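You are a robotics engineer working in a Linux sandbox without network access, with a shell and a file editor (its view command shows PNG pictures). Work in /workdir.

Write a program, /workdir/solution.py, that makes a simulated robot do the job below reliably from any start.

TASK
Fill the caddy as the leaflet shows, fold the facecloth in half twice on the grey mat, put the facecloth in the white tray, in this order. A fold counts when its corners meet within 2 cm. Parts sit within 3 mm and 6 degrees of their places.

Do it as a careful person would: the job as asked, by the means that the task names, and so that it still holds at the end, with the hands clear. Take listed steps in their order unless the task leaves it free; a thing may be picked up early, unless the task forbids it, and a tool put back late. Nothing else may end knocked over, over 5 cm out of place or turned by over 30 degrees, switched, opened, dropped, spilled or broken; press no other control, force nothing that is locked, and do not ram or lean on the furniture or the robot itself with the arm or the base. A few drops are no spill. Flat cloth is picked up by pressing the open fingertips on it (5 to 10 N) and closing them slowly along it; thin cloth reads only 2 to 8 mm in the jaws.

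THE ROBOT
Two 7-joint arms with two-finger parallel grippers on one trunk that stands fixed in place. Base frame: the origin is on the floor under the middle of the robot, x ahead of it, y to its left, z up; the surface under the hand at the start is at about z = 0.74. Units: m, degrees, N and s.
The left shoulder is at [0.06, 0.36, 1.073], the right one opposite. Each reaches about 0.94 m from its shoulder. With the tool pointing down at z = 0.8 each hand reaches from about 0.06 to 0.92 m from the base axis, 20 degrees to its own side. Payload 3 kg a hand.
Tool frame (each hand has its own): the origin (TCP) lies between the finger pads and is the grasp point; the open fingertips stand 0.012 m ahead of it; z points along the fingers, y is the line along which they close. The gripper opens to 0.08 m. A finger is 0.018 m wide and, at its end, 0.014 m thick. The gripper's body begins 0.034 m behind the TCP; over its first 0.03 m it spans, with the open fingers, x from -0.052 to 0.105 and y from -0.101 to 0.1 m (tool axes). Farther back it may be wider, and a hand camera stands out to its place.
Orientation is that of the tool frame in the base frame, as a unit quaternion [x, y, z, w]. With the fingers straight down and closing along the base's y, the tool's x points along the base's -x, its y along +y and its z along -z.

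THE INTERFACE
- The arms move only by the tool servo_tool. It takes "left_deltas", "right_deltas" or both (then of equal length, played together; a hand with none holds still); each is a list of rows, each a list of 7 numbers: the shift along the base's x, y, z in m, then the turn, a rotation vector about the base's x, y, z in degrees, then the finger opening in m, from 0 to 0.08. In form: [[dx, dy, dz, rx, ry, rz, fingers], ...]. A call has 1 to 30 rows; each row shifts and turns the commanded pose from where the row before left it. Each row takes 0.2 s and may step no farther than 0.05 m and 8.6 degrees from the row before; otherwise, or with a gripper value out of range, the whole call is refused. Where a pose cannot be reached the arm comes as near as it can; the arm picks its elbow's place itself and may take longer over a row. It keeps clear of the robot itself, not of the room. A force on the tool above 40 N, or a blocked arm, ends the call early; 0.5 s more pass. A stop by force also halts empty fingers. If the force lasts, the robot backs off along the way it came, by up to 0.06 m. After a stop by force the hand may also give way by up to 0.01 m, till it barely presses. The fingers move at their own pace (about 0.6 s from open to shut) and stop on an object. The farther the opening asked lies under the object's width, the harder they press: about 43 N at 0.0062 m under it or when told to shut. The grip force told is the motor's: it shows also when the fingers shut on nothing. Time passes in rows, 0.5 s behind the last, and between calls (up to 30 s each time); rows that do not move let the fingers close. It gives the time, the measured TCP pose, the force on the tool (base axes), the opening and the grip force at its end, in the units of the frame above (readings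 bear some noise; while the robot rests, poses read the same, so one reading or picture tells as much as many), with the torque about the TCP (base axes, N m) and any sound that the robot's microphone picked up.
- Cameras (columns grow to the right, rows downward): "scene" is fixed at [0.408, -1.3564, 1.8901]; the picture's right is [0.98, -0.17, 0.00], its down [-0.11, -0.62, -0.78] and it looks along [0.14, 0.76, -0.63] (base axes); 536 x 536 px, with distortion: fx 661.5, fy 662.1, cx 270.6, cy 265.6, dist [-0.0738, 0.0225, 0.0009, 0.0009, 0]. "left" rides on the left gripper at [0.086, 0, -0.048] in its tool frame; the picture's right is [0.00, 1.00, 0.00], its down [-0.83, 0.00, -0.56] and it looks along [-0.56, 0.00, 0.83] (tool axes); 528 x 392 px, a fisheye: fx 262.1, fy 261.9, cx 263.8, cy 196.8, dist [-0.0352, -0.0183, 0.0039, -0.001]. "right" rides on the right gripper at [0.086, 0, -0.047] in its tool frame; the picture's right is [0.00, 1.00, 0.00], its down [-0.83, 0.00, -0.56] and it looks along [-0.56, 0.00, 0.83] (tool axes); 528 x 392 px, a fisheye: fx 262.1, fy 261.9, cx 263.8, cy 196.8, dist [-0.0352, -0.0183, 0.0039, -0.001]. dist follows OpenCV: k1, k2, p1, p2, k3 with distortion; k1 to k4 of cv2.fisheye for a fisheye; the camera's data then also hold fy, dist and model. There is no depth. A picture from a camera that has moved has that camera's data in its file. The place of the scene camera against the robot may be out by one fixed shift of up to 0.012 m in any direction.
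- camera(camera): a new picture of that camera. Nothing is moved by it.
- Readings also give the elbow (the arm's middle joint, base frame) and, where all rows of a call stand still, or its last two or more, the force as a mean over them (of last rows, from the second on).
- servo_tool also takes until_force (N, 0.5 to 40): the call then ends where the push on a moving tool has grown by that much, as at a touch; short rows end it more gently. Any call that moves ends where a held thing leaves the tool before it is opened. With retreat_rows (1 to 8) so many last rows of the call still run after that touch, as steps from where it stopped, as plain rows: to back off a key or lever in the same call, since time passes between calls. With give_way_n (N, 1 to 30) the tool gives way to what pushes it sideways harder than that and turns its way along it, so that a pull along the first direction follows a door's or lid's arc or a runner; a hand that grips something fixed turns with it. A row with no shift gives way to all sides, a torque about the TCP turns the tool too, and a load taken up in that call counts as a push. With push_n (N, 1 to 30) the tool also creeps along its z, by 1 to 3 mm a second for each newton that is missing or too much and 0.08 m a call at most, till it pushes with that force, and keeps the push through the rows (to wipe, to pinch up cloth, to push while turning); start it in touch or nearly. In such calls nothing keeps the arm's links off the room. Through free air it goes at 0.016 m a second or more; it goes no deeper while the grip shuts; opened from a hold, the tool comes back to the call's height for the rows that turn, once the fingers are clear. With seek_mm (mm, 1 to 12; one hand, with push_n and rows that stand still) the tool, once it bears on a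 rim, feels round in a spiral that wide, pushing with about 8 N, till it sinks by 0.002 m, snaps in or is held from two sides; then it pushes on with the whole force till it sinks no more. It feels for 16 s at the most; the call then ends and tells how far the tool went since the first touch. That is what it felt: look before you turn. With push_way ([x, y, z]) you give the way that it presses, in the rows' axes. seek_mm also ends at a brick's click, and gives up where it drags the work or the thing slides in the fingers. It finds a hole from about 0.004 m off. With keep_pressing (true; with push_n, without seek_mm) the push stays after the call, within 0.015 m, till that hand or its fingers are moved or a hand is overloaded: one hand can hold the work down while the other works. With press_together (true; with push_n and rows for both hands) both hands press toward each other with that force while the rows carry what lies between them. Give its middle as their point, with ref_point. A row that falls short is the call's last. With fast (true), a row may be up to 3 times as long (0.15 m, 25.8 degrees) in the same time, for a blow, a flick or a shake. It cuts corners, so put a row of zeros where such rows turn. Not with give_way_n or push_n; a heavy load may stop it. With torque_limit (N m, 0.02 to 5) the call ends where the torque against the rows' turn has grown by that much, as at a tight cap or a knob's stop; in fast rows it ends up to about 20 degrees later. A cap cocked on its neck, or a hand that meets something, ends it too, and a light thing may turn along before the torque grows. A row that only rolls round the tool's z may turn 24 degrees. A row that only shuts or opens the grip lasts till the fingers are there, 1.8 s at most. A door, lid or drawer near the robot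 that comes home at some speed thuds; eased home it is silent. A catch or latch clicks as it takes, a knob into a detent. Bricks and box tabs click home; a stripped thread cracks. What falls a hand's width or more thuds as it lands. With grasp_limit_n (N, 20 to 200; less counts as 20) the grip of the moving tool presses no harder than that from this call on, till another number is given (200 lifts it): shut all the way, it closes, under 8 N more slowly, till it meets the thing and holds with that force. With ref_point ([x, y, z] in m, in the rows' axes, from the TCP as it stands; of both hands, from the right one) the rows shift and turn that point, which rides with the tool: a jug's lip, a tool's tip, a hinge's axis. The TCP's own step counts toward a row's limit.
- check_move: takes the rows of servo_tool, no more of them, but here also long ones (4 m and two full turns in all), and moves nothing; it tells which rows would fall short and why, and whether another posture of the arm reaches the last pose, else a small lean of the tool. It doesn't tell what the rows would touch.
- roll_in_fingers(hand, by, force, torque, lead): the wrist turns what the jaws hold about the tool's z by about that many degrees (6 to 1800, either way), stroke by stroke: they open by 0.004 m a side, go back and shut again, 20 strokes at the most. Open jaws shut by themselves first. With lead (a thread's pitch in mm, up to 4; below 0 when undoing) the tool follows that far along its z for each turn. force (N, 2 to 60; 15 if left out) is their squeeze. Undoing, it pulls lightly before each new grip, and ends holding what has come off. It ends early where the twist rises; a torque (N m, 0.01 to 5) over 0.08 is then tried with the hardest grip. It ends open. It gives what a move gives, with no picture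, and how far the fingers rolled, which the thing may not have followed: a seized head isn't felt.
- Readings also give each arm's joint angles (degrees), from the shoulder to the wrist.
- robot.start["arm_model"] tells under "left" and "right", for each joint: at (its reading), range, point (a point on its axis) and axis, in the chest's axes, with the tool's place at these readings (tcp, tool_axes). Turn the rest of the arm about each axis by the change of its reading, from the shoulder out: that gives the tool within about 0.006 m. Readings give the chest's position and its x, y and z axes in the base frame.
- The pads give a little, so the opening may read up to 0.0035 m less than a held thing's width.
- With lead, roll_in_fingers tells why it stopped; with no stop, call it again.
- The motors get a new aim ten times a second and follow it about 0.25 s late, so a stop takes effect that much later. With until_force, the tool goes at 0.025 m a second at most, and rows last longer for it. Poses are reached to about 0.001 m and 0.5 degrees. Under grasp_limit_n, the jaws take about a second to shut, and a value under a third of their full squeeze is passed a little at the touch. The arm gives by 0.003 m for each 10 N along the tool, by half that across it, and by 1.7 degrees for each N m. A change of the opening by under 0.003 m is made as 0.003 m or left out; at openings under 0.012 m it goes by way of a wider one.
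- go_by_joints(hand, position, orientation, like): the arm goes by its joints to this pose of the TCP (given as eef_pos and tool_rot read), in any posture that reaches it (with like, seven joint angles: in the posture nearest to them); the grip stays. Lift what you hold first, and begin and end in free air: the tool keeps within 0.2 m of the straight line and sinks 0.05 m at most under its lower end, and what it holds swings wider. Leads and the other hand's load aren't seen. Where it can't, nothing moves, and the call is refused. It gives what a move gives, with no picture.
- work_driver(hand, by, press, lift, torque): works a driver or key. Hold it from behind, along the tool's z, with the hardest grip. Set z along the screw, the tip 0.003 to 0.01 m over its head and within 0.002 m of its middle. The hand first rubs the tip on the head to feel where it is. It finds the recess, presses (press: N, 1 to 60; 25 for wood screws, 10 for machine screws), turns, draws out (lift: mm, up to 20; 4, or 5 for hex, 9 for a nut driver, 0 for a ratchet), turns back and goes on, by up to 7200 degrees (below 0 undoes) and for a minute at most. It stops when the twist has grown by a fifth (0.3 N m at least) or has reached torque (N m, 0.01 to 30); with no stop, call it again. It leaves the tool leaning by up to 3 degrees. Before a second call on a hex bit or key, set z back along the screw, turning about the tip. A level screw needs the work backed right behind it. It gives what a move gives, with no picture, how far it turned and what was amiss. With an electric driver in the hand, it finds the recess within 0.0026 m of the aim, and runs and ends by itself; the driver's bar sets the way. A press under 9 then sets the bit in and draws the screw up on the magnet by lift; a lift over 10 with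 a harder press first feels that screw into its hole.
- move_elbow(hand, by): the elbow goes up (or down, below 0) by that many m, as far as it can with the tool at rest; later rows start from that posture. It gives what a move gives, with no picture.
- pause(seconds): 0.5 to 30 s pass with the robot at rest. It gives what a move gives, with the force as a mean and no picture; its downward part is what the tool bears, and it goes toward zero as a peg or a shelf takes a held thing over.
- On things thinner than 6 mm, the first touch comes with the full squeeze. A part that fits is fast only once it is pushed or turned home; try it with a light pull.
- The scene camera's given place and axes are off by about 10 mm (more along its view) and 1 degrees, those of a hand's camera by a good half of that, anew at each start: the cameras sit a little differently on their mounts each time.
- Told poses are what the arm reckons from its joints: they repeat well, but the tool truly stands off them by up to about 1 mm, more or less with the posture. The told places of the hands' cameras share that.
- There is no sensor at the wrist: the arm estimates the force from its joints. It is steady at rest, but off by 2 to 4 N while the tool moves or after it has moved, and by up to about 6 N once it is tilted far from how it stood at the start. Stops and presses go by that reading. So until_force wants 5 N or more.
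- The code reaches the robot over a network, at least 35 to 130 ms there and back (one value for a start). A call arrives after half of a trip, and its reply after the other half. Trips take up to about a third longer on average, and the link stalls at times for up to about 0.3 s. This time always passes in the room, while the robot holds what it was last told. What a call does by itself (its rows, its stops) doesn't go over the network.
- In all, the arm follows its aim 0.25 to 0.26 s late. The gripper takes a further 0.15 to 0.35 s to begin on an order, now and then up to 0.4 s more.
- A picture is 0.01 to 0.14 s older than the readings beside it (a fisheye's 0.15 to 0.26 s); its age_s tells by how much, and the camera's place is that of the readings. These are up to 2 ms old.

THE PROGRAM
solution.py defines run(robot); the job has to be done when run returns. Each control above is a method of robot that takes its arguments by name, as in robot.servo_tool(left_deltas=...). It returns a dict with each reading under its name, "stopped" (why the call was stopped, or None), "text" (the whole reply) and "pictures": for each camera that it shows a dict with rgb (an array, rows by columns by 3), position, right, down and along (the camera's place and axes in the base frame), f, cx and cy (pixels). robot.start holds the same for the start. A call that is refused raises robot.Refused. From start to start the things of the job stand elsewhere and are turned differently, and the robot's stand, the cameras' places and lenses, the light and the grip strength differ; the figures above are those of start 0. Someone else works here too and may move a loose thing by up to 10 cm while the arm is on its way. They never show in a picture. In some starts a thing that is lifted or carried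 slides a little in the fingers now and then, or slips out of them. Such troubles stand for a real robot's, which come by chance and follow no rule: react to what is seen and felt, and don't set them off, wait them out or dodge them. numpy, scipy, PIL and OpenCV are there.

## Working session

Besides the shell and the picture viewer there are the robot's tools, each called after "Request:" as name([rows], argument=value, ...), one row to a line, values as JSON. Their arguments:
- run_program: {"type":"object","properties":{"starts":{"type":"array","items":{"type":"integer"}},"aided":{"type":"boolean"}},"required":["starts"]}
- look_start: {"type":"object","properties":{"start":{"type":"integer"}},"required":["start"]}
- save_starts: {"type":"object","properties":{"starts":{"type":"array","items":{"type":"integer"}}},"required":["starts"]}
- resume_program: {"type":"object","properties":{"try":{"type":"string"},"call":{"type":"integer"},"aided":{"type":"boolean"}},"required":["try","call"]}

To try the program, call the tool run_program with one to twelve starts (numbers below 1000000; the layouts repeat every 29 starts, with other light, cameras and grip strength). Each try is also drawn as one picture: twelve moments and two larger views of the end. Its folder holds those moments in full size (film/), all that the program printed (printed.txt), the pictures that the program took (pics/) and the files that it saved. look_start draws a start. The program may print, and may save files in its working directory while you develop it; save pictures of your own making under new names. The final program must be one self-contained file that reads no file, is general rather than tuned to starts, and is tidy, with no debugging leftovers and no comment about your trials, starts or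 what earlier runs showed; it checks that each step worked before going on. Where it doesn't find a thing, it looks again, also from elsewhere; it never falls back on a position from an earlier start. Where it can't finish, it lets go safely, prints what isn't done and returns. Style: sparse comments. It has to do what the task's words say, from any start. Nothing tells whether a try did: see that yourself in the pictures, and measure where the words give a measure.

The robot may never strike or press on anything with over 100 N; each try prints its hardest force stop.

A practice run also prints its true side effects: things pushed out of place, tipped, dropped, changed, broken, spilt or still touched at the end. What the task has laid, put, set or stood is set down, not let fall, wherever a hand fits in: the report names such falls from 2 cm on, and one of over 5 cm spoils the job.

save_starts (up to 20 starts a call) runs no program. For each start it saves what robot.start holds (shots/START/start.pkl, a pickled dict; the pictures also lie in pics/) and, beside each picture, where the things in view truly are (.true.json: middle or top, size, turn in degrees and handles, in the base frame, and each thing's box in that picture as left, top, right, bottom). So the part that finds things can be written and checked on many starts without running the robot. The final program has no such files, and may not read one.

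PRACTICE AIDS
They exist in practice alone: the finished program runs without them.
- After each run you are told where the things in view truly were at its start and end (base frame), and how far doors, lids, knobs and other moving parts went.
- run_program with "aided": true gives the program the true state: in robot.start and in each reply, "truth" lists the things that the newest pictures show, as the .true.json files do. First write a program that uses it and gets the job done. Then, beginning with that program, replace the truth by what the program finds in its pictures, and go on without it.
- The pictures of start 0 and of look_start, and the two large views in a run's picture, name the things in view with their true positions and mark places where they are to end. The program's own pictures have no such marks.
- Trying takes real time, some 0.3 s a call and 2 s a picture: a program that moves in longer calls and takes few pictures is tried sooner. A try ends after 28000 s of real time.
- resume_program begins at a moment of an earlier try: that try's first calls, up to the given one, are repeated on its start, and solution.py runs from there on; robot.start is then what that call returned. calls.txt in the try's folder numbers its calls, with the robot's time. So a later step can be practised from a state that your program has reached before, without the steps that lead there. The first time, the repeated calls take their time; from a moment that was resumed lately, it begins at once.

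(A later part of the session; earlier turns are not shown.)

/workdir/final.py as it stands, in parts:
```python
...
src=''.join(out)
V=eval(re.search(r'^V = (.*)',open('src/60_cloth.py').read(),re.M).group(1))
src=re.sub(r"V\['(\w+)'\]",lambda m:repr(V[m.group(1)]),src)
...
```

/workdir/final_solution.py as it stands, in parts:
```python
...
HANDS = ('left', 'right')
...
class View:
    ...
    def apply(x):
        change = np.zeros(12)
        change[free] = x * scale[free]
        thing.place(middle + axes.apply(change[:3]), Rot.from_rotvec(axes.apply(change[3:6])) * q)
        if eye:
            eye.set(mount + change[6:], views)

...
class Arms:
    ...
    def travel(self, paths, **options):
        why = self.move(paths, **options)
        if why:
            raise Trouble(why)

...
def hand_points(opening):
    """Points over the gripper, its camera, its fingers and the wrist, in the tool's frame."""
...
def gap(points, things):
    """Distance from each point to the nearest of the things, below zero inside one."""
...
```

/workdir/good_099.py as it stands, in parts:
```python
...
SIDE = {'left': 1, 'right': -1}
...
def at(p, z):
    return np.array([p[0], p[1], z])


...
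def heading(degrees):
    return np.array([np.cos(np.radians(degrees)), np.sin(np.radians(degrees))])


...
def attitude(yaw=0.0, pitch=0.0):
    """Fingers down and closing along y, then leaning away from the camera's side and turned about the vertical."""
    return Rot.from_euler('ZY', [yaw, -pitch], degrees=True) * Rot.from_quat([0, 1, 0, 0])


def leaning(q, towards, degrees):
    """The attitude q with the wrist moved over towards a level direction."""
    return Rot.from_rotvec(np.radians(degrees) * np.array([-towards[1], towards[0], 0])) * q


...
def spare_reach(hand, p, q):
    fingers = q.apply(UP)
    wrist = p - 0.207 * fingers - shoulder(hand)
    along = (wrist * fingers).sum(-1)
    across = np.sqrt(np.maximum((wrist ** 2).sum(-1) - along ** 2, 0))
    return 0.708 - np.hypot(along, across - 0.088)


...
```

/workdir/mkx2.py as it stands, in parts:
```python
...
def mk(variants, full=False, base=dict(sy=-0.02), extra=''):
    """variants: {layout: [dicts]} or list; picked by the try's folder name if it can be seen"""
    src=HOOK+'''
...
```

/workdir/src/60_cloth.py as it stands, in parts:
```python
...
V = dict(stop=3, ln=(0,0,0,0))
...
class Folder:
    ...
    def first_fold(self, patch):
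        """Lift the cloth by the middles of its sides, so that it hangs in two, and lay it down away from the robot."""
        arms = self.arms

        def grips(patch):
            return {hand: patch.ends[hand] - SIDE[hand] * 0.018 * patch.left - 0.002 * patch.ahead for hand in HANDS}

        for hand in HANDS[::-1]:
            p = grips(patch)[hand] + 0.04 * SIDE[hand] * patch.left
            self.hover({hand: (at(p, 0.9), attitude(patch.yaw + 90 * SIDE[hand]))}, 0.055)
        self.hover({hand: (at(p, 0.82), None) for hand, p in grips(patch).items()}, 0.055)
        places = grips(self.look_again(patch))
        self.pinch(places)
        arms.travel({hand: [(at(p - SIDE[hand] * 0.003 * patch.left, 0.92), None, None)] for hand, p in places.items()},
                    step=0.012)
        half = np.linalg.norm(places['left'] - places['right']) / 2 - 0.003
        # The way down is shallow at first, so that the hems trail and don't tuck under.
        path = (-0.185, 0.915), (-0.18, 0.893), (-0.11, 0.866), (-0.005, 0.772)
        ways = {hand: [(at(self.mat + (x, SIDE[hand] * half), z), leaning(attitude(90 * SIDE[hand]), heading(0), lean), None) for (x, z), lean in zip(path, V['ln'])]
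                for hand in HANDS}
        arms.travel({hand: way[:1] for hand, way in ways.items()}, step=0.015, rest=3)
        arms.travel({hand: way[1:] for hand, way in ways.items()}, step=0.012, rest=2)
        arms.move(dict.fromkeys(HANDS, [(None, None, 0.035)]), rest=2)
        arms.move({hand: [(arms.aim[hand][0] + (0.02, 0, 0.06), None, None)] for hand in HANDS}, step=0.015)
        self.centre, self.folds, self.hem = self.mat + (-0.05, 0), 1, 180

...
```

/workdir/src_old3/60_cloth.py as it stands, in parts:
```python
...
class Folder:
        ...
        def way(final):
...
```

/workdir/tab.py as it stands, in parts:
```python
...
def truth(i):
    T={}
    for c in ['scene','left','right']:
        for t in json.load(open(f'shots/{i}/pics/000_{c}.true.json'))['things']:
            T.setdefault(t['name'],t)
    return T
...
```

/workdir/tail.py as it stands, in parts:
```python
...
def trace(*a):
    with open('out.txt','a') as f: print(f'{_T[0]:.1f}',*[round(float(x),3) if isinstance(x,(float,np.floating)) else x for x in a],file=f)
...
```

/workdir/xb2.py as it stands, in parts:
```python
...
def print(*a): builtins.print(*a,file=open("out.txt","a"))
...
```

Request:
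run_program(starts=[444,445,446,447,448,449,450,451], aided=true)

```text
start 444: the program ran to its end; ended at 107 s after 45 calls; force stops 0; side effects: none; picture: runs/108_start444/film.png
truly, at the start (base frame, m): manicure caddy middle [0.823, 0.326, 0.752], turned 90.0 degrees; hand mist bottle middle [0.581, 0.398, 0.783], turned 177.0 degrees; cotton pad jar middle [0.674, 0.418, 0.765], turned -111.0 degrees; buffer block middle [0.714, 0.274, 0.782], turned 125.0 degrees; hand balm tub middle [0.787, 0.144, 0.766], turned -58.0 degrees; finger bowl middle [0.676, 0.145, 0.757], turned 105.0 degrees; cuticle oil dropper middle [0.591, 0.186, 0.775], turned -161.0 degrees; scrubbing brush middle [0.592, 0.309, 0.752], turned 111.0 degrees; wooden jar lid middle [0.555, -0.436, 0.753], turned -141.0 degrees; facecloth middle [0.734, -0.079, 0.743], its own corners [[0.598, 0.086, 0.743], [0.578, -0.214, 0.743], [0.861, -0.238, 0.743], [0.88, 0.062, 0.744]], 100% lying open; grey mat top [0.695, -0.06, 0.74], turned -90.0 degrees; tray top [0.739, -0.363, 0.744], turned -74.0 degrees; white tray middle [0.739, -0.363, 0.755], turned -74.0 degrees
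truly, at the end (base frame, m): manicure caddy middle [0.823, 0.326, 0.752], turned 90.0 degrees; hand mist bottle middle [0.581, 0.398, 0.783], turned 177.0 degrees; cotton pad jar middle [0.674, 0.418, 0.765], turned -111.0 degrees; buffer block middle [0.714, 0.274, 0.782], turned 125.0 degrees; hand balm tub middle [0.787, 0.144, 0.766], turned -58.0 degrees; finger bowl middle [0.676, 0.145, 0.757], turned 105.0 degrees; cuticle oil dropper middle [0.591, 0.186, 0.775], turned -161.0 degrees; scrubbing brush middle [0.592, 0.309, 0.752], turned 111.0 degrees; wooden jar lid middle [0.555, -0.436, 0.753], turned -141.0 degrees; facecloth middle [0.639, -0.061, 0.746], its own corners [[0.579, 0.097, 0.749], [0.571, -0.203, 0.749], [0.573, -0.21, 0.743], [0.581, 0.09, 0.743]], 54% lying open; grey mat top [0.695, -0.06, 0.74], turned -90.0 degrees; tray top [0.739, -0.363, 0.744], turned -74.0 degrees; white tray middle [0.739, -0.363, 0.755], turned -74.0 degrees

start 445: the program ran to its end; ended at 110 s after 47 calls; force stops 0; side effects: none; picture: runs/108_start445/film.png
truly, at the start (base frame, m): manicure caddy middle [0.785, 0.229, 0.752], turned -85.0 degrees; hand mist bottle middle [0.606, 0.334, 0.783], turned -144.0 degrees; cotton pad jar middle [0.549, 0.266, 0.765], turned -80.0 degrees; buffer block middle [0.609, 0.227, 0.782], turned -88.0 degrees; hand balm tub middle [0.667, 0.142, 0.766], turned 80.0 degrees; finger bowl middle [0.759, 0.414, 0.757], turned 171.0 degrees; cuticle oil dropper middle [0.65, 0.46, 0.775], turned 39.0 degrees; scrubbing brush middle [0.563, 0.15, 0.752], turned 119.0 degrees; wooden jar lid middle [0.576, -0.303, 0.753], turned 110.0 degrees; facecloth middle [0.73, -0.087, 0.743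], its own corners [[0.598, 0.082, 0.743], [0.571, -0.218, 0.743], [0.852, -0.25, 0.743], [0.88, 0.05, 0.744]], 100% lying open; grey mat top [0.695, -0.06, 0.74], turned -90.0 degrees; tray top [0.761, -0.406, 0.744], turned -97.0 degrees; white tray middle [0.761, -0.406, 0.755], turned -97.0 degrees
truly, at the end (base frame, m): manicure caddy middle [0.785, 0.229, 0.752], turned -85.0 degrees; hand mist bottle middle [0.606, 0.334, 0.783], turned -144.0 degrees; cotton pad jar middle [0.549, 0.266, 0.765], turned -80.0 degrees; buffer block middle [0.609, 0.227, 0.782], turned -88.0 degrees; hand balm tub middle [0.667, 0.142, 0.766], turned 80.0 degrees; finger bowl middle [0.759, 0.414, 0.757], turned 171.0 degrees; cuticle oil dropper middle [0.65, 0.46, 0.775], turned 39.0 degrees; scrubbing brush middle [0.563, 0.15, 0.752], turned 119.0 degrees; wooden jar lid middle [0.576, -0.303, 0.753], turned 110.0 degrees; facecloth middle [0.629, -0.061, 0.746], its own corners [[0.564, 0.094, 0.749], [0.564, -0.206, 0.749], [0.565, -0.21, 0.743], [0.573, 0.091, 0.743]], 53% lying open; grey mat top [0.695, -0.06, 0.74], turned -90.0 degrees; tray top [0.761, -0.406, 0.744], turned -97.0 degrees; white tray middle [0.761, -0.406, 0.755], turned -97.0 degrees

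start 446: the program ran to its end; ended at 107 s after 45 calls; force stops 0; side effects: none; picture: runs/108_start446/film.png
truly, at the start (base frame, m): manicure caddy middle [0.785, 0.373, 0.752], turned -84.0 degrees; hand mist bottle middle [0.664, 0.511, 0.783], turned -67.0 degrees; cotton pad jar middle [0.522, 0.44, 0.765], turned -28.0 degrees; buffer block middle [0.609, 0.369, 0.782], turned -84.0 degrees; hand balm tub middle [0.644, 0.27, 0.766], turned 167.0 degrees; finger bowl middle [0.614, 0.595, 0.757], turned -14.0 degrees; cuticle oil dropper middle [0.668, 0.364, 0.775], turned 124.0 degrees; scrubbing brush middle [0.57, 0.289, 0.752], turned -123.0 degrees; wooden jar lid middle [0.558, -0.184, 0.753], turned 165.0 degrees; facecloth middle [0.722, 0.044, 0.743], its own corners [[0.586, 0.21, 0.743], [0.566, -0.091, 0.743], [0.848, -0.116, 0.743], [0.869, 0.185, 0.744]], 100% lying open; grey mat top [0.695, 0.04, 0.74], turned -90.0 degrees; tray top [0.811, -0.295, 0.744], turned -124.0 degrees
truly, at the end (base frame, m): manicure caddy middle [0.785, 0.373, 0.752], turned -84.0 degrees; hand mist bottle middle [0.664, 0.511, 0.783], turned -67.0 degrees; cotton pad jar middle [0.522, 0.44, 0.765], turned -28.0 degrees; buffer block middle [0.609, 0.369, 0.782], turned -84.0 degrees; hand balm tub middle [0.644, 0.27, 0.766], turned 167.0 degrees; finger bowl middle [0.614, 0.595, 0.757], turned -14.0 degrees; cuticle oil dropper middle [0.668, 0.364, 0.775], turned 124.0 degrees; scrubbing brush middle [0.57, 0.289, 0.752], turned -123.0 degrees; wooden jar lid middle [0.558, -0.184, 0.753], turned 165.0 degrees; facecloth middle [0.637, 0.036, 0.746], its own corners [[0.569, 0.19, 0.749], [0.575, -0.11, 0.749],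 [0.574, -0.113, 0.743], [0.579, 0.188, 0.743]], 54% lying open; grey mat top [0.695, 0.04, 0.74], turned -90.0 degrees; tray top [0.811, -0.295, 0.744], turned -124.0 degrees; white tray middle [0.811, -0.295, 0.755], turned -124.0 degrees

start 447: the program ran to its end; ended at 132 s after 61 calls; force stops 0; side effects: none; picture: runs/108_start447/film.png
truly, at the start (base frame, m): manicure caddy middle [0.796, 0.247, 0.752], turned -95.0 degrees; hand mist bottle middle [0.686, 0.359, 0.783], turned 83.0 degrees; cotton pad jar middle [0.774, 0.467, 0.765], turned 18.0 degrees; buffer block middle [0.619, 0.138, 0.782], turned 160.0 degrees; hand balm tub middle [0.618, 0.194, 0.766], turned 102.0 degrees; finger bowl middle [0.604, 0.384, 0.757], turned -26.0 degrees; cuticle oil dropper middle [0.554, 0.315, 0.775], turned 103.0 degrees; scrubbing brush middle [0.664, 0.299, 0.752], turned -173.0 degrees; wooden jar lid middle [0.581, -0.272, 0.753], turned -175.0 degrees; facecloth middle [0.708, -0.087, 0.743], its own corners [[0.548, 0.055, 0.743], [0.576, -0.244, 0.743], [0.858, -0.224, 0.743], [0.831, 0.075, 0.744]], 100% lying open; grey mat top [0.695, -0.06, 0.74], turned -90.0 degrees; tray top [0.782, -0.425, 0.744], turned -84.0 degrees
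truly, at the end (base frame, m): manicure caddy middle [0.796, 0.247, 0.752], turned -95.0 degrees; hand mist bottle middle [0.686, 0.359, 0.783], turned 83.0 degrees; cotton pad jar middle [0.774, 0.467, 0.765], turned 18.0 degrees; buffer block middle [0.619, 0.138, 0.782], turned 160.0 degrees; hand balm tub middle [0.618, 0.194, 0.766], turned 102.0 degrees; finger bowl middle [0.604, 0.384, 0.757], turned -26.0 degrees; cuticle oil dropper middle [0.554, 0.315, 0.775], turned 103.0 degrees; scrubbing brush middle [0.664, 0.299, 0.752], turned -173.0 degrees; wooden jar lid middle [0.581, -0.272, 0.753], turned -175.0 degrees; facecloth middle [0.639, -0.06, 0.746], its own corners [[0.584, 0.099, 0.749], [0.57, -0.202, 0.749], [0.572, -0.21, 0.743], [0.581, 0.09, 0.743]], 54% lying open; grey mat top [0.695, -0.06, 0.74], turned -90.0 degrees; tray top [0.782, -0.425, 0.744], turned -84.0 degrees; white tray middle [0.782, -0.425, 0.755], turned -84.0 degrees

start 448: the program ran to its end; ended at 132 s after 61 calls; force stops 0; side effects: none; picture: runs/108_start448/film.png
truly, at the start (base frame, m): manicure caddy middle [0.823, 0.269, 0.752], turned -90.0 degrees; hand mist bottle middle [0.559, 0.397, 0.783], turned 90.0 degrees; cotton pad jar middle [0.659, 0.272, 0.765], turned 93.0 degrees; buffer block middle [0.598, 0.265, 0.782], turned -128.0 degrees; hand balm tub middle [0.663, 0.484, 0.766], turned -68.0 degrees; finger bowl middle [0.628, 0.37, 0.757], turned 26.0 degrees; cuticle oil dropper middle [0.721, 0.142, 0.775], turned 175.0 degrees; scrubbing brush middle [0.595, 0.159, 0.752], turned -133.0 degrees; wooden jar lid middle [0.546, -0.328, 0.753], turned 177.0 degrees; facecloth middle [0.715, -0.109, 0.744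], its own corners [[0.559, 0.037, 0.743], [0.584, -0.257, 0.766], [0.859, -0.252, 0.743], [0.842, 0.048, 0.744]], 100% lying open; grey mat top [0.695, -0.06, 0.74], turned -90.0 degrees; tray top [0.712, -0.355, 0.744], turned -100.0 degrees; white tray middle [0.712, -0.355, 0.755], turned -100.0 degrees
truly, at the end (base frame, m): manicure caddy middle [0.823, 0.269, 0.752], turned -90.0 degrees; hand mist bottle middle [0.559, 0.397, 0.783], turned 90.0 degrees; cotton pad jar middle [0.659, 0.272, 0.765], turned 93.0 degrees; buffer block middle [0.598, 0.265, 0.782], turned -128.0 degrees; hand balm tub middle [0.663, 0.484, 0.766], turned -68.0 degrees; finger bowl middle [0.628, 0.37, 0.757], turned 26.0 degrees; cuticle oil dropper middle [0.721, 0.142, 0.775], turned 175.0 degrees; scrubbing brush middle [0.595, 0.159, 0.752], turned -133.0 degrees; wooden jar lid middle [0.546, -0.328, 0.753], turned 177.0 degrees; facecloth middle [0.635, -0.059, 0.746], its own corners [[0.567, 0.097, 0.748], [0.568, -0.205, 0.748], [0.573, -0.207, 0.743], [0.581, 0.093, 0.743]], 52% lying open; grey mat top [0.695, -0.06, 0.74], turned -90.0 degrees; tray top [0.712, -0.355, 0.744], turned -100.0 degrees; white tray middle [0.712, -0.355, 0.755], turned -100.0 degrees

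start 449: the program ran to its end; ended at 105 s after 44 calls; force stops 0; side effects: none; picture: runs/108_start449/film.png
truly, at the start (base frame, m): manicure caddy middle [0.82, 0.175, 0.752], turned -93.0 degrees; hand mist bottle middle [0.655, 0.064, 0.783], turned -158.0 degrees; cotton pad jar middle [0.716, 0.367, 0.765], turned -76.0 degrees; buffer block middle [0.652, 0.151, 0.782], turned -165.0 degrees; hand balm tub middle [0.641, 0.231, 0.766], turned -68.0 degrees; finger bowl middle [0.56, 0.382, 0.757], turned -40.0 degrees; cuticle oil dropper middle [0.583, 0.189, 0.775], turned -34.0 degrees; scrubbing brush middle [0.574, 0.106, 0.752], turned -91.0 degrees; wooden jar lid middle [0.655, -0.453, 0.753], turned -117.0 degrees; facecloth middle [0.706, -0.186, 0.743], its own corners [[0.537, -0.055, 0.743], [0.584, -0.352, 0.743], [0.865, -0.313, 0.743], [0.818, -0.016, 0.744]], 100% lying open; grey mat top [0.695, -0.16, 0.74], turned -90.0 degrees; tray top [0.832, -0.497, 0.744], turned -96.0 degrees; white tray middle [0.832, -0.497, 0.755], turned -96.0 degrees
truly, at the end (base frame, m): manicure caddy middle [0.82, 0.175, 0.752], turned -93.0 degrees; hand mist bottle middle [0.655, 0.064, 0.783], turned -158.0 degrees; cotton pad jar middle [0.716, 0.367, 0.765], turned -76.0 degrees; buffer block middle [0.652, 0.151, 0.782], turned -165.0 degrees; hand balm tub middle [0.641, 0.231, 0.766], turned -68.0 degrees; finger bowl middle [0.56, 0.382, 0.757], turned -40.0 degrees; cuticle oil dropper middle [0.583, 0.189, 0.775], turned -34.0 degrees; scrubbing brush middle [0.574, 0.106, 0.752], turned -91.0 degrees; wooden jar lid middle [0.655, -0.453, 0.753], turned -117.0 degrees; facecloth middle [0.628, -0.163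, 0.746], its own corners [[0.554, -0.011, 0.749], [0.569, -0.312, 0.749], [0.57, -0.313, 0.743], [0.566, -0.014, 0.743]], 54% lying open; grey mat top [0.695, -0.16, 0.74], turned -90.0 degrees; tray top [0.832, -0.497, 0.744], turned -96.0 degrees; white tray middle [0.832, -0.497, 0.755], turned -96.0 degrees

start 450: the program ran to its end; ended at 119 s after 53 calls; force stops 0; side effects: none; picture: runs/108_start450/film.png
truly, at the start (base frame, m): manicure caddy middle [0.793, 0.304, 0.752], turned -96.0 degrees; hand mist bottle middle [0.659, 0.256, 0.783], turned -3.0 degrees; cotton pad jar middle [0.617, 0.348, 0.765], turned -52.0 degrees; buffer block middle [0.775, 0.468, 0.782], turned 155.0 degrees; hand balm tub middle [0.713, 0.137, 0.766], turned 90.0 degrees; finger bowl middle [0.551, 0.221, 0.757], turned -64.0 degrees; cuticle oil dropper middle [0.623, 0.167, 0.775], turned -82.0 degrees; scrubbing brush middle [0.651, 0.415, 0.752], turned 179.0 degrees; wooden jar lid middle [0.612, -0.34, 0.753], turned -9.0 degrees; facecloth middle [0.72, -0.062, 0.743], its own corners [[0.564, 0.085, 0.743], [0.583, -0.215, 0.743], [0.866, -0.204, 0.743], [0.848, 0.096, 0.744]], 100% lying open; grey mat top [0.695, -0.06, 0.74], turned -90.0 degrees; tray top [0.795, -0.416, 0.744], turned -103.0 degrees; white tray middle [0.795, -0.416, 0.755], turned -103.0 degrees
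truly, at the end (base frame, m): manicure caddy middle [0.793, 0.304, 0.752], turned -96.0 degrees; hand mist bottle middle [0.659, 0.256, 0.783], turned -3.0 degrees; cotton pad jar middle [0.617, 0.348, 0.765], turned -52.0 degrees; buffer block middle [0.775, 0.468, 0.782], turned 155.0 degrees; hand balm tub middle [0.713, 0.137, 0.766], turned 90.0 degrees; finger bowl middle [0.551, 0.221, 0.757], turned -64.0 degrees; cuticle oil dropper middle [0.623, 0.167, 0.775], turned -82.0 degrees; scrubbing brush middle [0.651, 0.415, 0.752], turned 179.0 degrees; wooden jar lid middle [0.612, -0.34, 0.753], turned -9.0 degrees; facecloth middle [0.633, -0.063, 0.746], its own corners [[0.57, 0.093, 0.749], [0.565, -0.208, 0.748], [0.568, -0.211, 0.743], [0.581, 0.089, 0.743]], 52% lying open; grey mat top [0.695, -0.06, 0.74], turned -90.0 degrees; tray top [0.795, -0.416, 0.744], turned -103.0 degrees; white tray middle [0.795, -0.416, 0.755], turned -103.0 degrees

start 451: the program ran to its end; ended at 110 s after 45 calls; force stops 0; side effects: none; picture: runs/108_start451/film.png
truly, at the start (base frame, m): manicure caddy middle [0.752, 0.221, 0.752], turned 92.0 degrees; hand mist bottle middle [0.841, 0.385, 0.783], turned 78.0 degrees; cotton pad jar middle [0.812, 0.491, 0.765], turned -120.0 degrees; buffer block middle [0.749, 0.4, 0.782], turned 4.0 degrees; hand balm tub middle [0.564, 0.354, 0.766], turned 49.0 degrees; finger bowl middle [0.578, 0.503, 0.757], turned -29.0 degrees; cuticle oil dropper middle [0.62, 0.294, 0.775], turned -128.0 degrees; scrubbing brush middle [0.598, 0.151, 0.752], turned 126.0 degrees; wooden jar lid middle [0.593, -0.416, 0.753], turned -78.0 degrees; facecloth middle [0.707, -0.082, 0.743],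 its own corners [[0.543, 0.056, 0.743], [0.579, -0.243, 0.743], [0.861, -0.215, 0.743], [0.826, 0.083, 0.744]], 100% lying open; grey mat top [0.695, -0.06, 0.74], turned -90.0 degrees; tray top [0.788, -0.383, 0.744], turned -72.0 degrees
truly, at the end (base frame, m): manicure caddy middle [0.752, 0.221, 0.752], turned 92.0 degrees; hand mist bottle middle [0.841, 0.385, 0.783], turned 78.0 degrees; cotton pad jar middle [0.812, 0.491, 0.765], turned -120.0 degrees; buffer block middle [0.749, 0.4, 0.782], turned 4.0 degrees; hand balm tub middle [0.564, 0.354, 0.766], turned 49.0 degrees; finger bowl middle [0.578, 0.503, 0.757], turned -29.0 degrees; cuticle oil dropper middle [0.62, 0.294, 0.775], turned -128.0 degrees; scrubbing brush middle [0.598, 0.151, 0.752], turned 126.0 degrees; wooden jar lid middle [0.593, -0.416, 0.753], turned -78.0 degrees; facecloth middle [0.632, -0.063, 0.746], its own corners [[0.569, 0.092, 0.749], [0.569, -0.208, 0.749], [0.566, -0.212, 0.743], [0.572, 0.088, 0.743]], 54% lying open; grey mat top [0.695, -0.06, 0.74], turned -90.0 degrees; tray top [0.788, -0.383, 0.744], turned -72.0 degrees; white tray middle [0.788, -0.383, 0.755], turned -72.0 degrees
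```

```bash
cd /workdir && sed -n 18,75p src/30_arms.py; grep -n "def others" -A14 src/*.py; cat tab.py | head -20
```

```text
    return np.array([0.06, 0.36 * SIDE[hand], 1.073])


def spare_reach(hand, p, q):
    fingers = q.apply(UP)
    wrist = p - 0.207 * fingers - shoulder(hand)
    along = (wrist * fingers).sum(-1)
    across = np.sqrt(np.maximum((wrist ** 2).sum(-1) - along ** 2, 0))
    return 0.708 - np.hypot(along, across - 0.088)


def yaw_of(hand, q):
    """The turn of a hand about the vertical, within the range of its wrist."""
    middle = -40 * SIDE[hand]
    return wrap(bearing(q.apply([0, 1, 0])) - 90 - middle) + middle


def turning(hand, start, end, least=1):
    """The number of steps of a turn that stays within the wrist's range, and the attitudes on its way."""
    rolled = max(abs(q.apply([0, 1, 0])[2]) for q in (start, end)) > 0.5
    turn = 0 if rolled or (end * start.inv()).magnitude() < 0.15 else yaw_of(hand, end) - yaw_of(hand, start)
    lean = (spin(-turn) * end * start.inv()).as_rotvec()
    angle = np.hypot(turn, np.degrees(np.linalg.norm(lean))) + 0.1 * abs(turn) * np.linalg.norm(lean)
    count = max(least, int(np.ceil(angle / 7.5 - 1e-6)))
    return count, [spin(turn * t) * Rot.from_rotvec(lean * t) * start for t in np.linspace(0, 1, count + 1)]


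class Arms:
    """Moves both hands through absolute poses and takes their pictures."""

    def __init__(self, robot):
        self.robot = robot
        self.state = robot.start
        self.aim = {hand: self.pose(hand) for hand in HANDS}
        self.asked = {hand: 0.08 for hand in HANDS}
        self.eyes = {hand: Eye() for hand in HANDS}

    def pose(self, hand):
        return np.array(self.state[hand + '_eef_pos']), Rot.from_quat(self.state[hand + '_tool_rot'])

    def opening(self, hand):
        return self.state[hand + '_opening']

    def call(self, control, **arguments):
        try:
            self.state = getattr(self.robot, control)(**arguments)
        except self.robot.Refused as refusal:
            self.aim = {hand: self.pose(hand) for hand in HANDS}
            raise Trouble(f'a move was refused ({refusal})') from None

    def look(self, hand):
        picture = self.robot.camera(camera=hand)['pictures'][hand]
        return View(picture, self.eyes[hand], self.pose(hand), self.opening(hand))

    def rows(self, paths, step, rest):
        rows = {hand: [] for hand in paths}
        for leg in zip(*paths.values()):
            starts, count = dict(self.aim), 1
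src/45_bench.py:16:    def others(self, *names):
src/45_bench.py-17-        return [self.things[name] for name in self.things if name in self.found - {'mat', *names}]
src/45_bench.py-18-
src/45_bench.py-19-    def back_edge(self):
src/45_bench.py-20-        """How far ahead the table is known to be free of the leaflet."""
src/45_bench.py-21-        return max(self.caddy.points()[:, 0].max(), self.mat.p[0] + 0.17) + 0.015
src/45_bench.py-22-
src/45_bench.py-23-    def park(self, hand):
src/45_bench.py-24-        arms = self.arms
src/45_bench.py-25-        p, aside = arms.aim[hand][0], np.array([0.63, 0.5 * SIDE[hand], 1.0])
src/45_bench.py-26-        if np.linalg.norm(p - aside) > 0.01:
src/45_bench.py-27-            arms.move({hand: [(at(p, max(p[2], 0.93)), None, None), (aside, attitude(), 0.08)]})
src/45_bench.py-28-        if arms.is_twisted(hand):
src/45_bench.py-29-            arms.untwist(hand, aside, attitude())
src/45_bench.py-30-
import json,glob,pickle,numpy as np
def truth(i):
    T={}
    for c in ['scene','left','right']:
        for t in json.load(open(f'shots/{i}/pics/000_{c}.true.json'))['things']:
            T.setdefault(t['name'],t)
    return T
if __name__=='__main__':
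  for i in range(31):
    T=truth(i)
    d=pickle.load(open(f'shots/{i}/start.pkl','rb'))
    print(i,'L',d['left_eef_pos'],'R',d['right_eef_pos'])
    s=''
    for n,t in T.items():
        p=t.get('centre',t.get('top'))
        s+=f" {n.split()[-1][:5]}({p[0]:.2f},{p[1]:.2f},{t.get('yaw',0):.0f})"
    print(s)
  import collections
  S=collections.defaultdict(set)
  for i in range(31):
```

```bash
cd /workdir && grep -n "def hand_points" -A22 src/*.py | cut -d- -f3- ; grep -n "^def gap" -A10 src/*.py | cut -d- -f3-; python3 - <<'E'
import importlib.util,numpy as np
sp=importlib.util.spec_from_file_location('S','good_099.py'); S=importlib.util.module_from_spec(sp); sp.loader.exec_module(S)
from tab import truth
for i in range(29):
    T=truth(i)
    if 'grey mat' not in T: print(i,'nomat'); continue
    m=np.array(T['grey mat']['top'][:2]); c=T['manicure caddy']; t=T['tray']
    o=[]
    for ln,(x,z) in ((45,(-0.11,0.866)),(20,(-0.005,0.772)),(0,(-0.005,0.772))):
        o.append([round(1000*S.spare_reach(h,S.at(m+(x,S.SIDE[h]*0.129),z),S.leaning(S.attitude(90*S.SIDE[h]),S.heading(0),ln))) for h in S.HANDS])
    print(i,m,o,np.round(np.array(c['centre'][:2])-m,3),c['yaw'],c['size'],np.round(np.array(t['top'][:2])-m,3))
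E
```

```text
src/40_plan.py:18:def hand_points(opening):
    """Points over the gripper, its camera, its fingers and the wrist, in the tool's frame."""
    half = opening / 2
    parts = [((-0.022, 0.022), (-0.102, 0.102), -0.034), ((-0.033, 0.033), (-0.04, 0.04), -0.055),
             ((-0.053, -0.02), (-0.016, 0.016), -0.038), ((0.072, 0.108), (-0.016, 0.016), -0.042),
             ((0.02, 0.072), (-0.016, 0.016), -0.05)]
    for side in (1, -1):
        parts += [((-0.011, 0.011), (side * half, side * (half + 0.015)), 0.012),
                  ((-0.011, 0.011), (side * half, side * (half + 0.027)), -0.01)]
    faces = [box_corners(*(np.linspace(a, b, int(abs(b - a) / 0.012) + 2) for a, b in (x, y)), [z])
             for x, y, z in parts]
    wrist = [np.c_[heading(np.arange(0, 360, 30)).T * radius, np.full(12, z)]
             for radius, z in ((0.055, -0.09), (0.06, -0.13), (0.09, -0.17), (0.09, -0.22))]
    return np.vstack(faces + wrist)


def gap(points, things):
    """Distance from each point to the nearest of the things, below zero inside one."""
    nearest = np.ones(points.shape[:-1])
    for thing in things:
        local = (points - thing.p) @ thing.q.as_matrix()
        for piece in thing.pieces:
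            half = np.ptp(piece.rings[0, :, :2], axis=0) / 2
src/40_plan.py:34:def gap(points, things):
    """Distance from each point to the nearest of the things, below zero inside one."""
    nearest = np.ones(points.shape[:-1])
    for thing in things:
        local = (points - thing.p) @ thing.q.as_matrix()
        for piece in thing.pieces:
            half = np.ptp(piece.rings[0, :, :2], axis=0) / 2
            if thing.period:
                outside = abs(local[..., :2] - piece.rings[0, :, :2].mean(0)) - half
                level = np.linalg.norm(outside.clip(0), axis=-1) + outside.max(-1).clip(None, 0)
            else:
0 [ 0.695 -0.06 ] [[43, 79], [28, 65], [95, 135]] [0.097 0.402] 83.0 [0.235, 0.135, 0.024] [ 0.041 -0.333]
1 [ 0.695 -0.06 ] [[43, 79], [28, 65], [95, 135]] [0.091 0.349] -92.0 [0.235, 0.135, 0.024] [ 0.009 -0.312]
2 [ 0.695 -0.01 ] [[60, 66], [46, 52], [114, 121]] [0.08  0.422] 62.0 [0.235, 0.135, 0.024] [ 0.025 -0.334]
3 [ 0.695 -0.11 ] [[23, 89], [8, 75], [73, 147]] [0.081 0.321] -96.0 [0.235, 0.135, 0.024] [ 0.127 -0.327]
4 [ 0.745 -0.06 ] [[-4, 30], [-18, 17], [50, 88]] [0.093 0.324] -82.0 [0.235, 0.135, 0.024] [ 0.147 -0.317]
5 [0.695 0.04 ] [[74, 50], [60, 35], [130, 103]] [0.123 0.326] -85.0 [0.235, 0.135, 0.024] [ 0.075 -0.36 ]
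6 [ 0.695 -0.06 ] [[43, 79], [28, 65], [95, 135]] [0.122 0.306] 96.0 [0.235, 0.135, 0.024] [ 0.068 -0.3  ]
7 [ 0.695 -0.16 ] [[0, 95], [-15, 82], [48, 154]] [0.108 0.323] 81.0 [0.235, 0.135, 0.024] [ 0.145 -0.328]
8 [0.745 0.04 ] [[26, 3], [12, -11], [83, 57]] [0.106 0.315] -78.0 [0.235, 0.135, 0.024] [ 0.078 -0.334]
9 [ 0.695 -0.06 ] [[43, 79], [28, 65], [95, 135]] [0.128 0.386] 90.0 [0.235, 0.135, 0.024] [ 0.044 -0.303]
10 [ 0.695 -0.06 ] [[43, 79], [28, 65], [95, 135]] [0.09  0.289] -85.0 [0.235, 0.135, 0.024] [ 0.066 -0.346]
11 [0.695 0.04 ] [[74, 50], [60, 35], [130, 103]] [0.09  0.333] -84.0 [0.235, 0.135, 0.024] [ 0.116 -0.335]
12 [ 0.695 -0.06 ] [[43, 79], [28, 65], [95, 135]] [0.101 0.307] -95.0 [0.235, 0.135, 0.024] [ 0.087 -0.365]
13 [ 0.695 -0.06 ] [[43, 79], [28, 65], [95, 135]] [0.128 0.329] -90.0 [0.235, 0.135, 0.024] [ 0.017 -0.295]
14 [ 0.695 -0.16 ] [[0, 95], [-15, 82], [48, 154]] [0.125 0.335] -93.0 [0.235, 0.135, 0.024] [ 0.137 -0.337]
15 [ 0.695 -0.06 ] [[43, 79], [28, 65], [95, 135]] [0.098 0.364] -96.0 [0.235, 0.135, 0.024] [ 0.1   -0.356]
16 [ 0.695 -0.06 ] [[43, 79], [28, 65], [95, 135]] [0.057 0.281] 92.0 [0.235, 0.135, 0.024] [ 0.093 -0.323]
17 [ 0.745 -0.01 ] [[13, 18], [-2, 4], [68, 74]] [0.09 0.35] -87.0 [0.235, 0.135, 0.024] [ 0.112 -0.301]
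18 [ 0.695 -0.16 ] [[0, 95], [-15, 82], [48, 154]] [0.093 0.313] -87.0 [0.235, 0.135, 0.024] [ 0.034 -0.301]
19 [ 0.695 -0.16 ] [[0, 95], [-15, 82], [48, 154]] [0.106 0.311] -94.0 [0.235, 0.135, 0.024] [ 0.097 -0.314]
20 [0.745 0.04 ] [[26, 3], [12, -11], [83, 57]] [0.101 0.331] 89.0 [0.235, 0.135, 0.024] [ 0.042 -0.35 ]
21 [ 0.695 -0.01 ] [[60, 66], [46, 52], [114, 121]] [0.111 0.33 ] -99.0 [0.235, 0.135, 0.024] [ 0.046 -0.286]
22 [ 0.695 -0.06 ] [[43, 79], [28, 65], [95, 135]] [0.108 0.342] -98.0 [0.235, 0.135, 0.024] [ 0.137 -0.316]
23 [0.695 0.04 ] [[74, 50], [60, 35], [130, 103]] [0.097 0.343] -93.0 [0.235, 0.135, 0.024] [ 0.114 -0.329]
24 [ 0.695 -0.11 ] [[23, 89], [8, 75], [73, 147]] [0.094 0.372] -85.0 [0.235, 0.135, 0.024] [ 0.014 -0.286]
25 [ 0.695 -0.11 ] [[23, 89], [8, 75], [73, 147]] [0.081 0.442] -97.0 [0.235, 0.135, 0.024] [ 0.036 -0.32 ]
26 [ 0.695 -0.01 ] [[60, 66], [46, 52], [114, 121]] [0.091 0.304] -79.0 [0.235, 0.135, 0.024] [ 0.122 -0.354]
27 [0.695 0.04 ] [[74, 50], [60, 35], [130, 103]] [0.105 0.295] 77.0 [0.235, 0.135, 0.024] [ 0.121 -0.289]
28 [ 0.695 -0.06 ] [[43, 79], [28, 65], [95, 135]] [0.114 0.407] -97.0 [0.235, 0.135, 0.024] [ 0.093 -0.35 ]
```

```bash
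cd /workdir && python3 sd.py 94 95 96 97 105 106 | tr -d '\n' | sed 's/\(TRAY[^M]*M[0-9]* t[0-9]*\)/\1\n/g' | sed 's/L-[0-9]*,[0-9]* R-[0-9]*,[0-9]* L[0-9]*,[0-9]* R-*[0-9]*,[0-9]*//' | cut -c1-170 | grep TRAY | awk '{print}' | head -60
```

```text
1002 1002 322 pl:0  op4.9 =(-10,4)(-8,12)(-7,4)M15 t72 =(-9,5)(-8,13)(-8,4)M15 t71 op8.6    TRAY(4,5) =(-8,5)(-5,7)(-4,-3)M10 t77324
 pl:-10  op5.0 =(-11,4)(-9,7)(-6,-4)M11 t74 =(-11,5)(-10,10)(-8,1)M14 t70 op8.9    TRAY(11,2) =(-7,7)(-2,3)(-1,-10)M18 t80326
 pl:0  op5.0 =(-12,4)(-10,14)(-6,5)M17 t74 =(-11,4)(-10,15)(-7,6)M18 t71 op7.7    TRAY(21,-20) =(37,60)(35,59)(36,49)M70 t89328
 pl:-10  op5.3 =(-13,4)(-12,9)(-9,-2)M14 t73 =(-12,5)(-12,10)(-10,1)M16 t71 op9.5    TRAY(10,0) =(-12,4)(-6,3)(-4,-8)M14 t81335
 pl:0  op5.3 =(-13,2)(-11,9)(-8,-2)M14 t73 =(-12,4)(-12,11)(-9,2)M16 t72 op9.7    TRAY(6,7) =(-11,4)(-7,4)(-4,-10)M15 t79338
 pl:-10  op4.9 =(-12,3)(-8,12)(-6,1)M15 t72 =(-10,4)(-9,14)(-7,3)M17 t72 op8.5    TRAY(12,-2) =(-7,7)(-2,10)(0,-1)M11 t81343
 pl:0  op5.3 =(-13,4)(-11,9)(-6,-2)M14 t74 =(-12,5)(-11,10)(-8,1)M15 t71 op9.5    TRAY(4,0) =(-11,4)(-7,0)(-4,-13)M17 t80344
 pl:-10  op5.5 =(-10,6)(-8,10)(-5,0)M13 t73 =(-10,6)(-10,10)(-6,1)M14 t70 op9.5    TRAY(9,4) =(-5,7)(1,4)(4,-6)M16 t82322
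 lo:.026  op5.1 =(-13,4)(-11,14)(-6,4)M18 t75 =(-12,5)(-12,15)(-7,8)M19 t72 op8.9    TRAY(-1,1) =(-8,10)(-4,15)(1,4)M16 t75324
 lo:.03  op4.8 =(-11,6)(-7,17)(-7,2)M18 t71 =(-11,6)(-6,17)(-6,8)M18 t71 op8.9    TRAY(-2,2) =(-7,11)(1,17)(3,4)M17 t75326
 lo:.026  op5.0 =(-12,4)(-10,12)(-8,1)M16 t74 =(-11,5)(-11,12)(-8,4)M16 t72 op9.0    TRAY(3,4) =(-8,7)(-4,10)(-2,-3)M13 t74328
 lo:.03  op5.3 =(-12,5)(-11,9)(-8,-2)M14 t73 =(-11,6)(-11,12)(-9,5)M16 t71 op9.9    TRAY(3,2) =(-7,8)(0,10)(1,-1)M12 t72335
 lo:.034  op5.3 =(-11,2)(-11,6)(-7,-3)M13 t73 =(-11,5)(-13,10)(-10,3)M16 t72 op9.9    TRAY(4,3) =(-6,5)(-4,7)(-1,-5)M12 t72338
 lo:.034  op4.9 =(-12,3)(-10,10)(-8,-1)M14 t72 =(-11,5)(-11,13)(-9,6)M17 t72 op9.4    TRAY(4,-1) =(-6,7)(-2,12)(2,1)M12 t72343
   op5.2 =(-11,3)(-9,6)(-6,-4)M11 t73 =(-10,8)(-8,15)(-5,9)M17 t70 op9.5    TRAY(4,2) =(-5,12)(4,9)(6,-4)M19 t74411
   op5.3 =(-11,4)(-8,16)(-6,2)M17 t73 =(-11,5)(-9,17)(-7,7)M19 t72 op9.0    TRAY(6,6) =(-9,4)(-5,11)(-3,-3)M15 t80413
   op5.3 =(-12,3)(-9,7)(-6,-5)M12 t74 =(-12,8)(-9,14)(-6,8)M17 t70 op9.7    TRAY(2,0) =(-6,10)(4,9)(5,-4)M19 t73415
   op5.3 =(-11,4)(-10,11)(-8,3)M15 t72 =(-11,5)(-11,13)(-9,5)M17 t71 op10.5    TRAY(6,4) =(-7,7)(-2,11)(1,-1)M13 t72422
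   op5.0 =(-12,2)(-10,5)(-8,-5)M12 t72 =(-11,5)(-10,10)(-10,2)M14 t72 op9.5    TRAY(5,4) =(-6,2)(0,3)(1,-11)M15 t75423
   op5.0 =(-13,5)(-7,17)(-5,5)M18 t72 =(-12,5)(-4,17)(-3,9)M18 t73 op9.2    TRAY(0,2) =(-7,12)(2,19)(5,7)M19 t76425
   op4.9 =(-12,2)(-8,8)(-5,-4)M12 t73 =(-13,5)(-8,13)(-4,6)M15 t70 op9.4    TRAY(-2,4) =(-8,11)(3,11)(6,-1)M18 t73431
   op4.9 =(-11,2)(-9,9)(-5,-1)M13 t73 =(-10,5)(-8,12)(-5,5)M14 t71 op9.6    TRAY(-1,1) =(-6,8)(4,11)(7,-1)M16 t723001
   op5.0 =(-12,4)(-10,15)(-9,7)M19 t72 =(-11,4)(-9,17)(-8,8)M19 t71 op9.2    TRAY(8,7) =(-8,7)(-5,14)(-4,2)M15 t753007
   op5.1 =(-11,5)(-9,9)(-6,-1)M13 t73 =(-10,7)(-10,12)(-7,6)M16 t70 op9.3    TRAY(2,1) =(-4,9)(0,10)(3,-2)M13 t723008
   op5.0 =(-13,3)(-12,9)(-11,-2)M15 t72 =(-12,5)(-14,11)(-13,3)M18 t72 op9.2    TRAY(8,0) =(-10,5)(-5,6)(-6,-7)M13 t833010
   op5.0 =(-13,4)(-6,15)(-2,5)M17 t73 =(-11,5)(-4,18)(-2,9)M18 t73 op9.2    TRAY(-3,3) =(-9,7)(1,17)(3,2)M17 t75409
   op5.2 =(-12,3)(-9,4)(-5,-7)M12 t74 =(-11,10)(-7,14)(-4,8)M16 t68 op9.5    TRAY(6,2) =(-7,11)(2,8)(5,-3)M18 t73411
   op5.3 =(-10,5)(-10,6)(-5,-7)M13 t75 =(-9,7)(-10,13)(-7,7)M16 t70 op9.7    TRAY(3,0) =(-7,8)(-3,5)(0,-8)M18 t73413
   op5.0 =(-14,1)(-12,3)(-8,-7)M14 t74 =(-12,6)(-11,10)(-9,3)M15 t69 op9.5    TRAY(2,0) =(-9,5)(-5,3)(-3,-9)M15 t74423
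   op5.0 =(-12,3)(-8,5)(-5,-5)M12 t75 =(-11,8)(-6,12)(-3,6)M14 t68 op9.5    TRAY(3,3) =(-6,11)(5,9)(7,-3)M19 t73425
   op4.9 =(-10,3)(-6,4)(-5,-7)M11 t71 =(-9,7)(-4,13)(-3,7)M14 t69 op9.0    TRAY(1,2) =(-6,11)(4,8)(4,-4)M17 t73431
   op4.9 =(-11,3)(-8,4)(-5,-6)M11 t73 =(-12,7)(-8,12)(-5,6)M14 t69 op9.4    TRAY(2,4) =(-7,10)(5,7)(6,-4)M18 t733001
   op5.3 =(-11,5)(-9,12)(-5,5)M15 t73 =(-10,6)(-8,14)(-6,8)M16 t71 op9.5    TRAY(7,4) =(-9,6)(2,12)(6,1)M15 t743007
   op5.1 =(-13,3)(-8,13)(-5,6)M15 t72 =(-12,5)(-7,15)(-7,9)M17 t72 op9.0    TRAY(2,1) =(-10,9)(-1,13)(0,2)M13 t753008
   op5.0 =(-13,3)(-9,12)(-8,1)M15 t74 =(-13,4)(-11,13)(-10,4)M17 t72 op9.2    TRAY(2,0) =(-12,7)(-7,6)(-4,-5)M14 t823010
   op5.0 =(-12,4)(-10,3)(-8,-9)M14 t75 =(-11,8)(-9,13)(-8,6)M16 t66 op10.1    TRAY(-6,6) =(-10,4)(-5,-2)(-4,-16)M21 t74
```

```bash
cd /workdir && python3 - <<'E'
s=open('src/60_cloth.py').read()
old=s[s.index("        # The way down is shallow at first"):s.index("        arms.travel({hand: way[:1]")]
new='''
        def carrying(x, z, most):
            for lean in range(most, -1, -5):
                poses = [(at(self.mat + (x, SIDE[hand] * half), z), leaning(attitude(90 * SIDE[hand]), heading(0), lean))
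                         for hand in HANDS]
                if all(spare_reach(hand, p, q) > 0.008 and gap(q.apply(hand_points(0)) + p, others).min() > 0.015
                       for hand, (p, q) in zip(HANDS, poses)):
                    break
            trace('lean', lean)
            return [(*pose, None) for pose in poses]

        # The way down is shallow at first, so that the hems trail and don't tuck under; the lean keeps them even.
        path = (-0.185, 0.915), (-0.18, 0.893), (-0.11, 0.866), (-0.005, 0.772)
        ways = dict(zip(HANDS, map(list, zip(*(carrying(*point, lean) for point, lean in zip(path, V['ln']))))))
'''
s=s.replace(old,new).replace('''        """Lift the cloth by the middles of its sides, so that it hangs in two, and lay it down away from the robot."""
        arms = self.arms
''','''        """Lift the cloth by the middles of its sides, so that it hangs in two, and lay it down away from the robot."""
        arms, others = self.arms, self.bench.others()
''')
open('src/60_cloth.py','w').write(s)
from mkx2 import mk
mk({},base=dict(stop=3,quit=1,n=6,ln=(45,45,45,20)))
E
```

```text
(no output)
```

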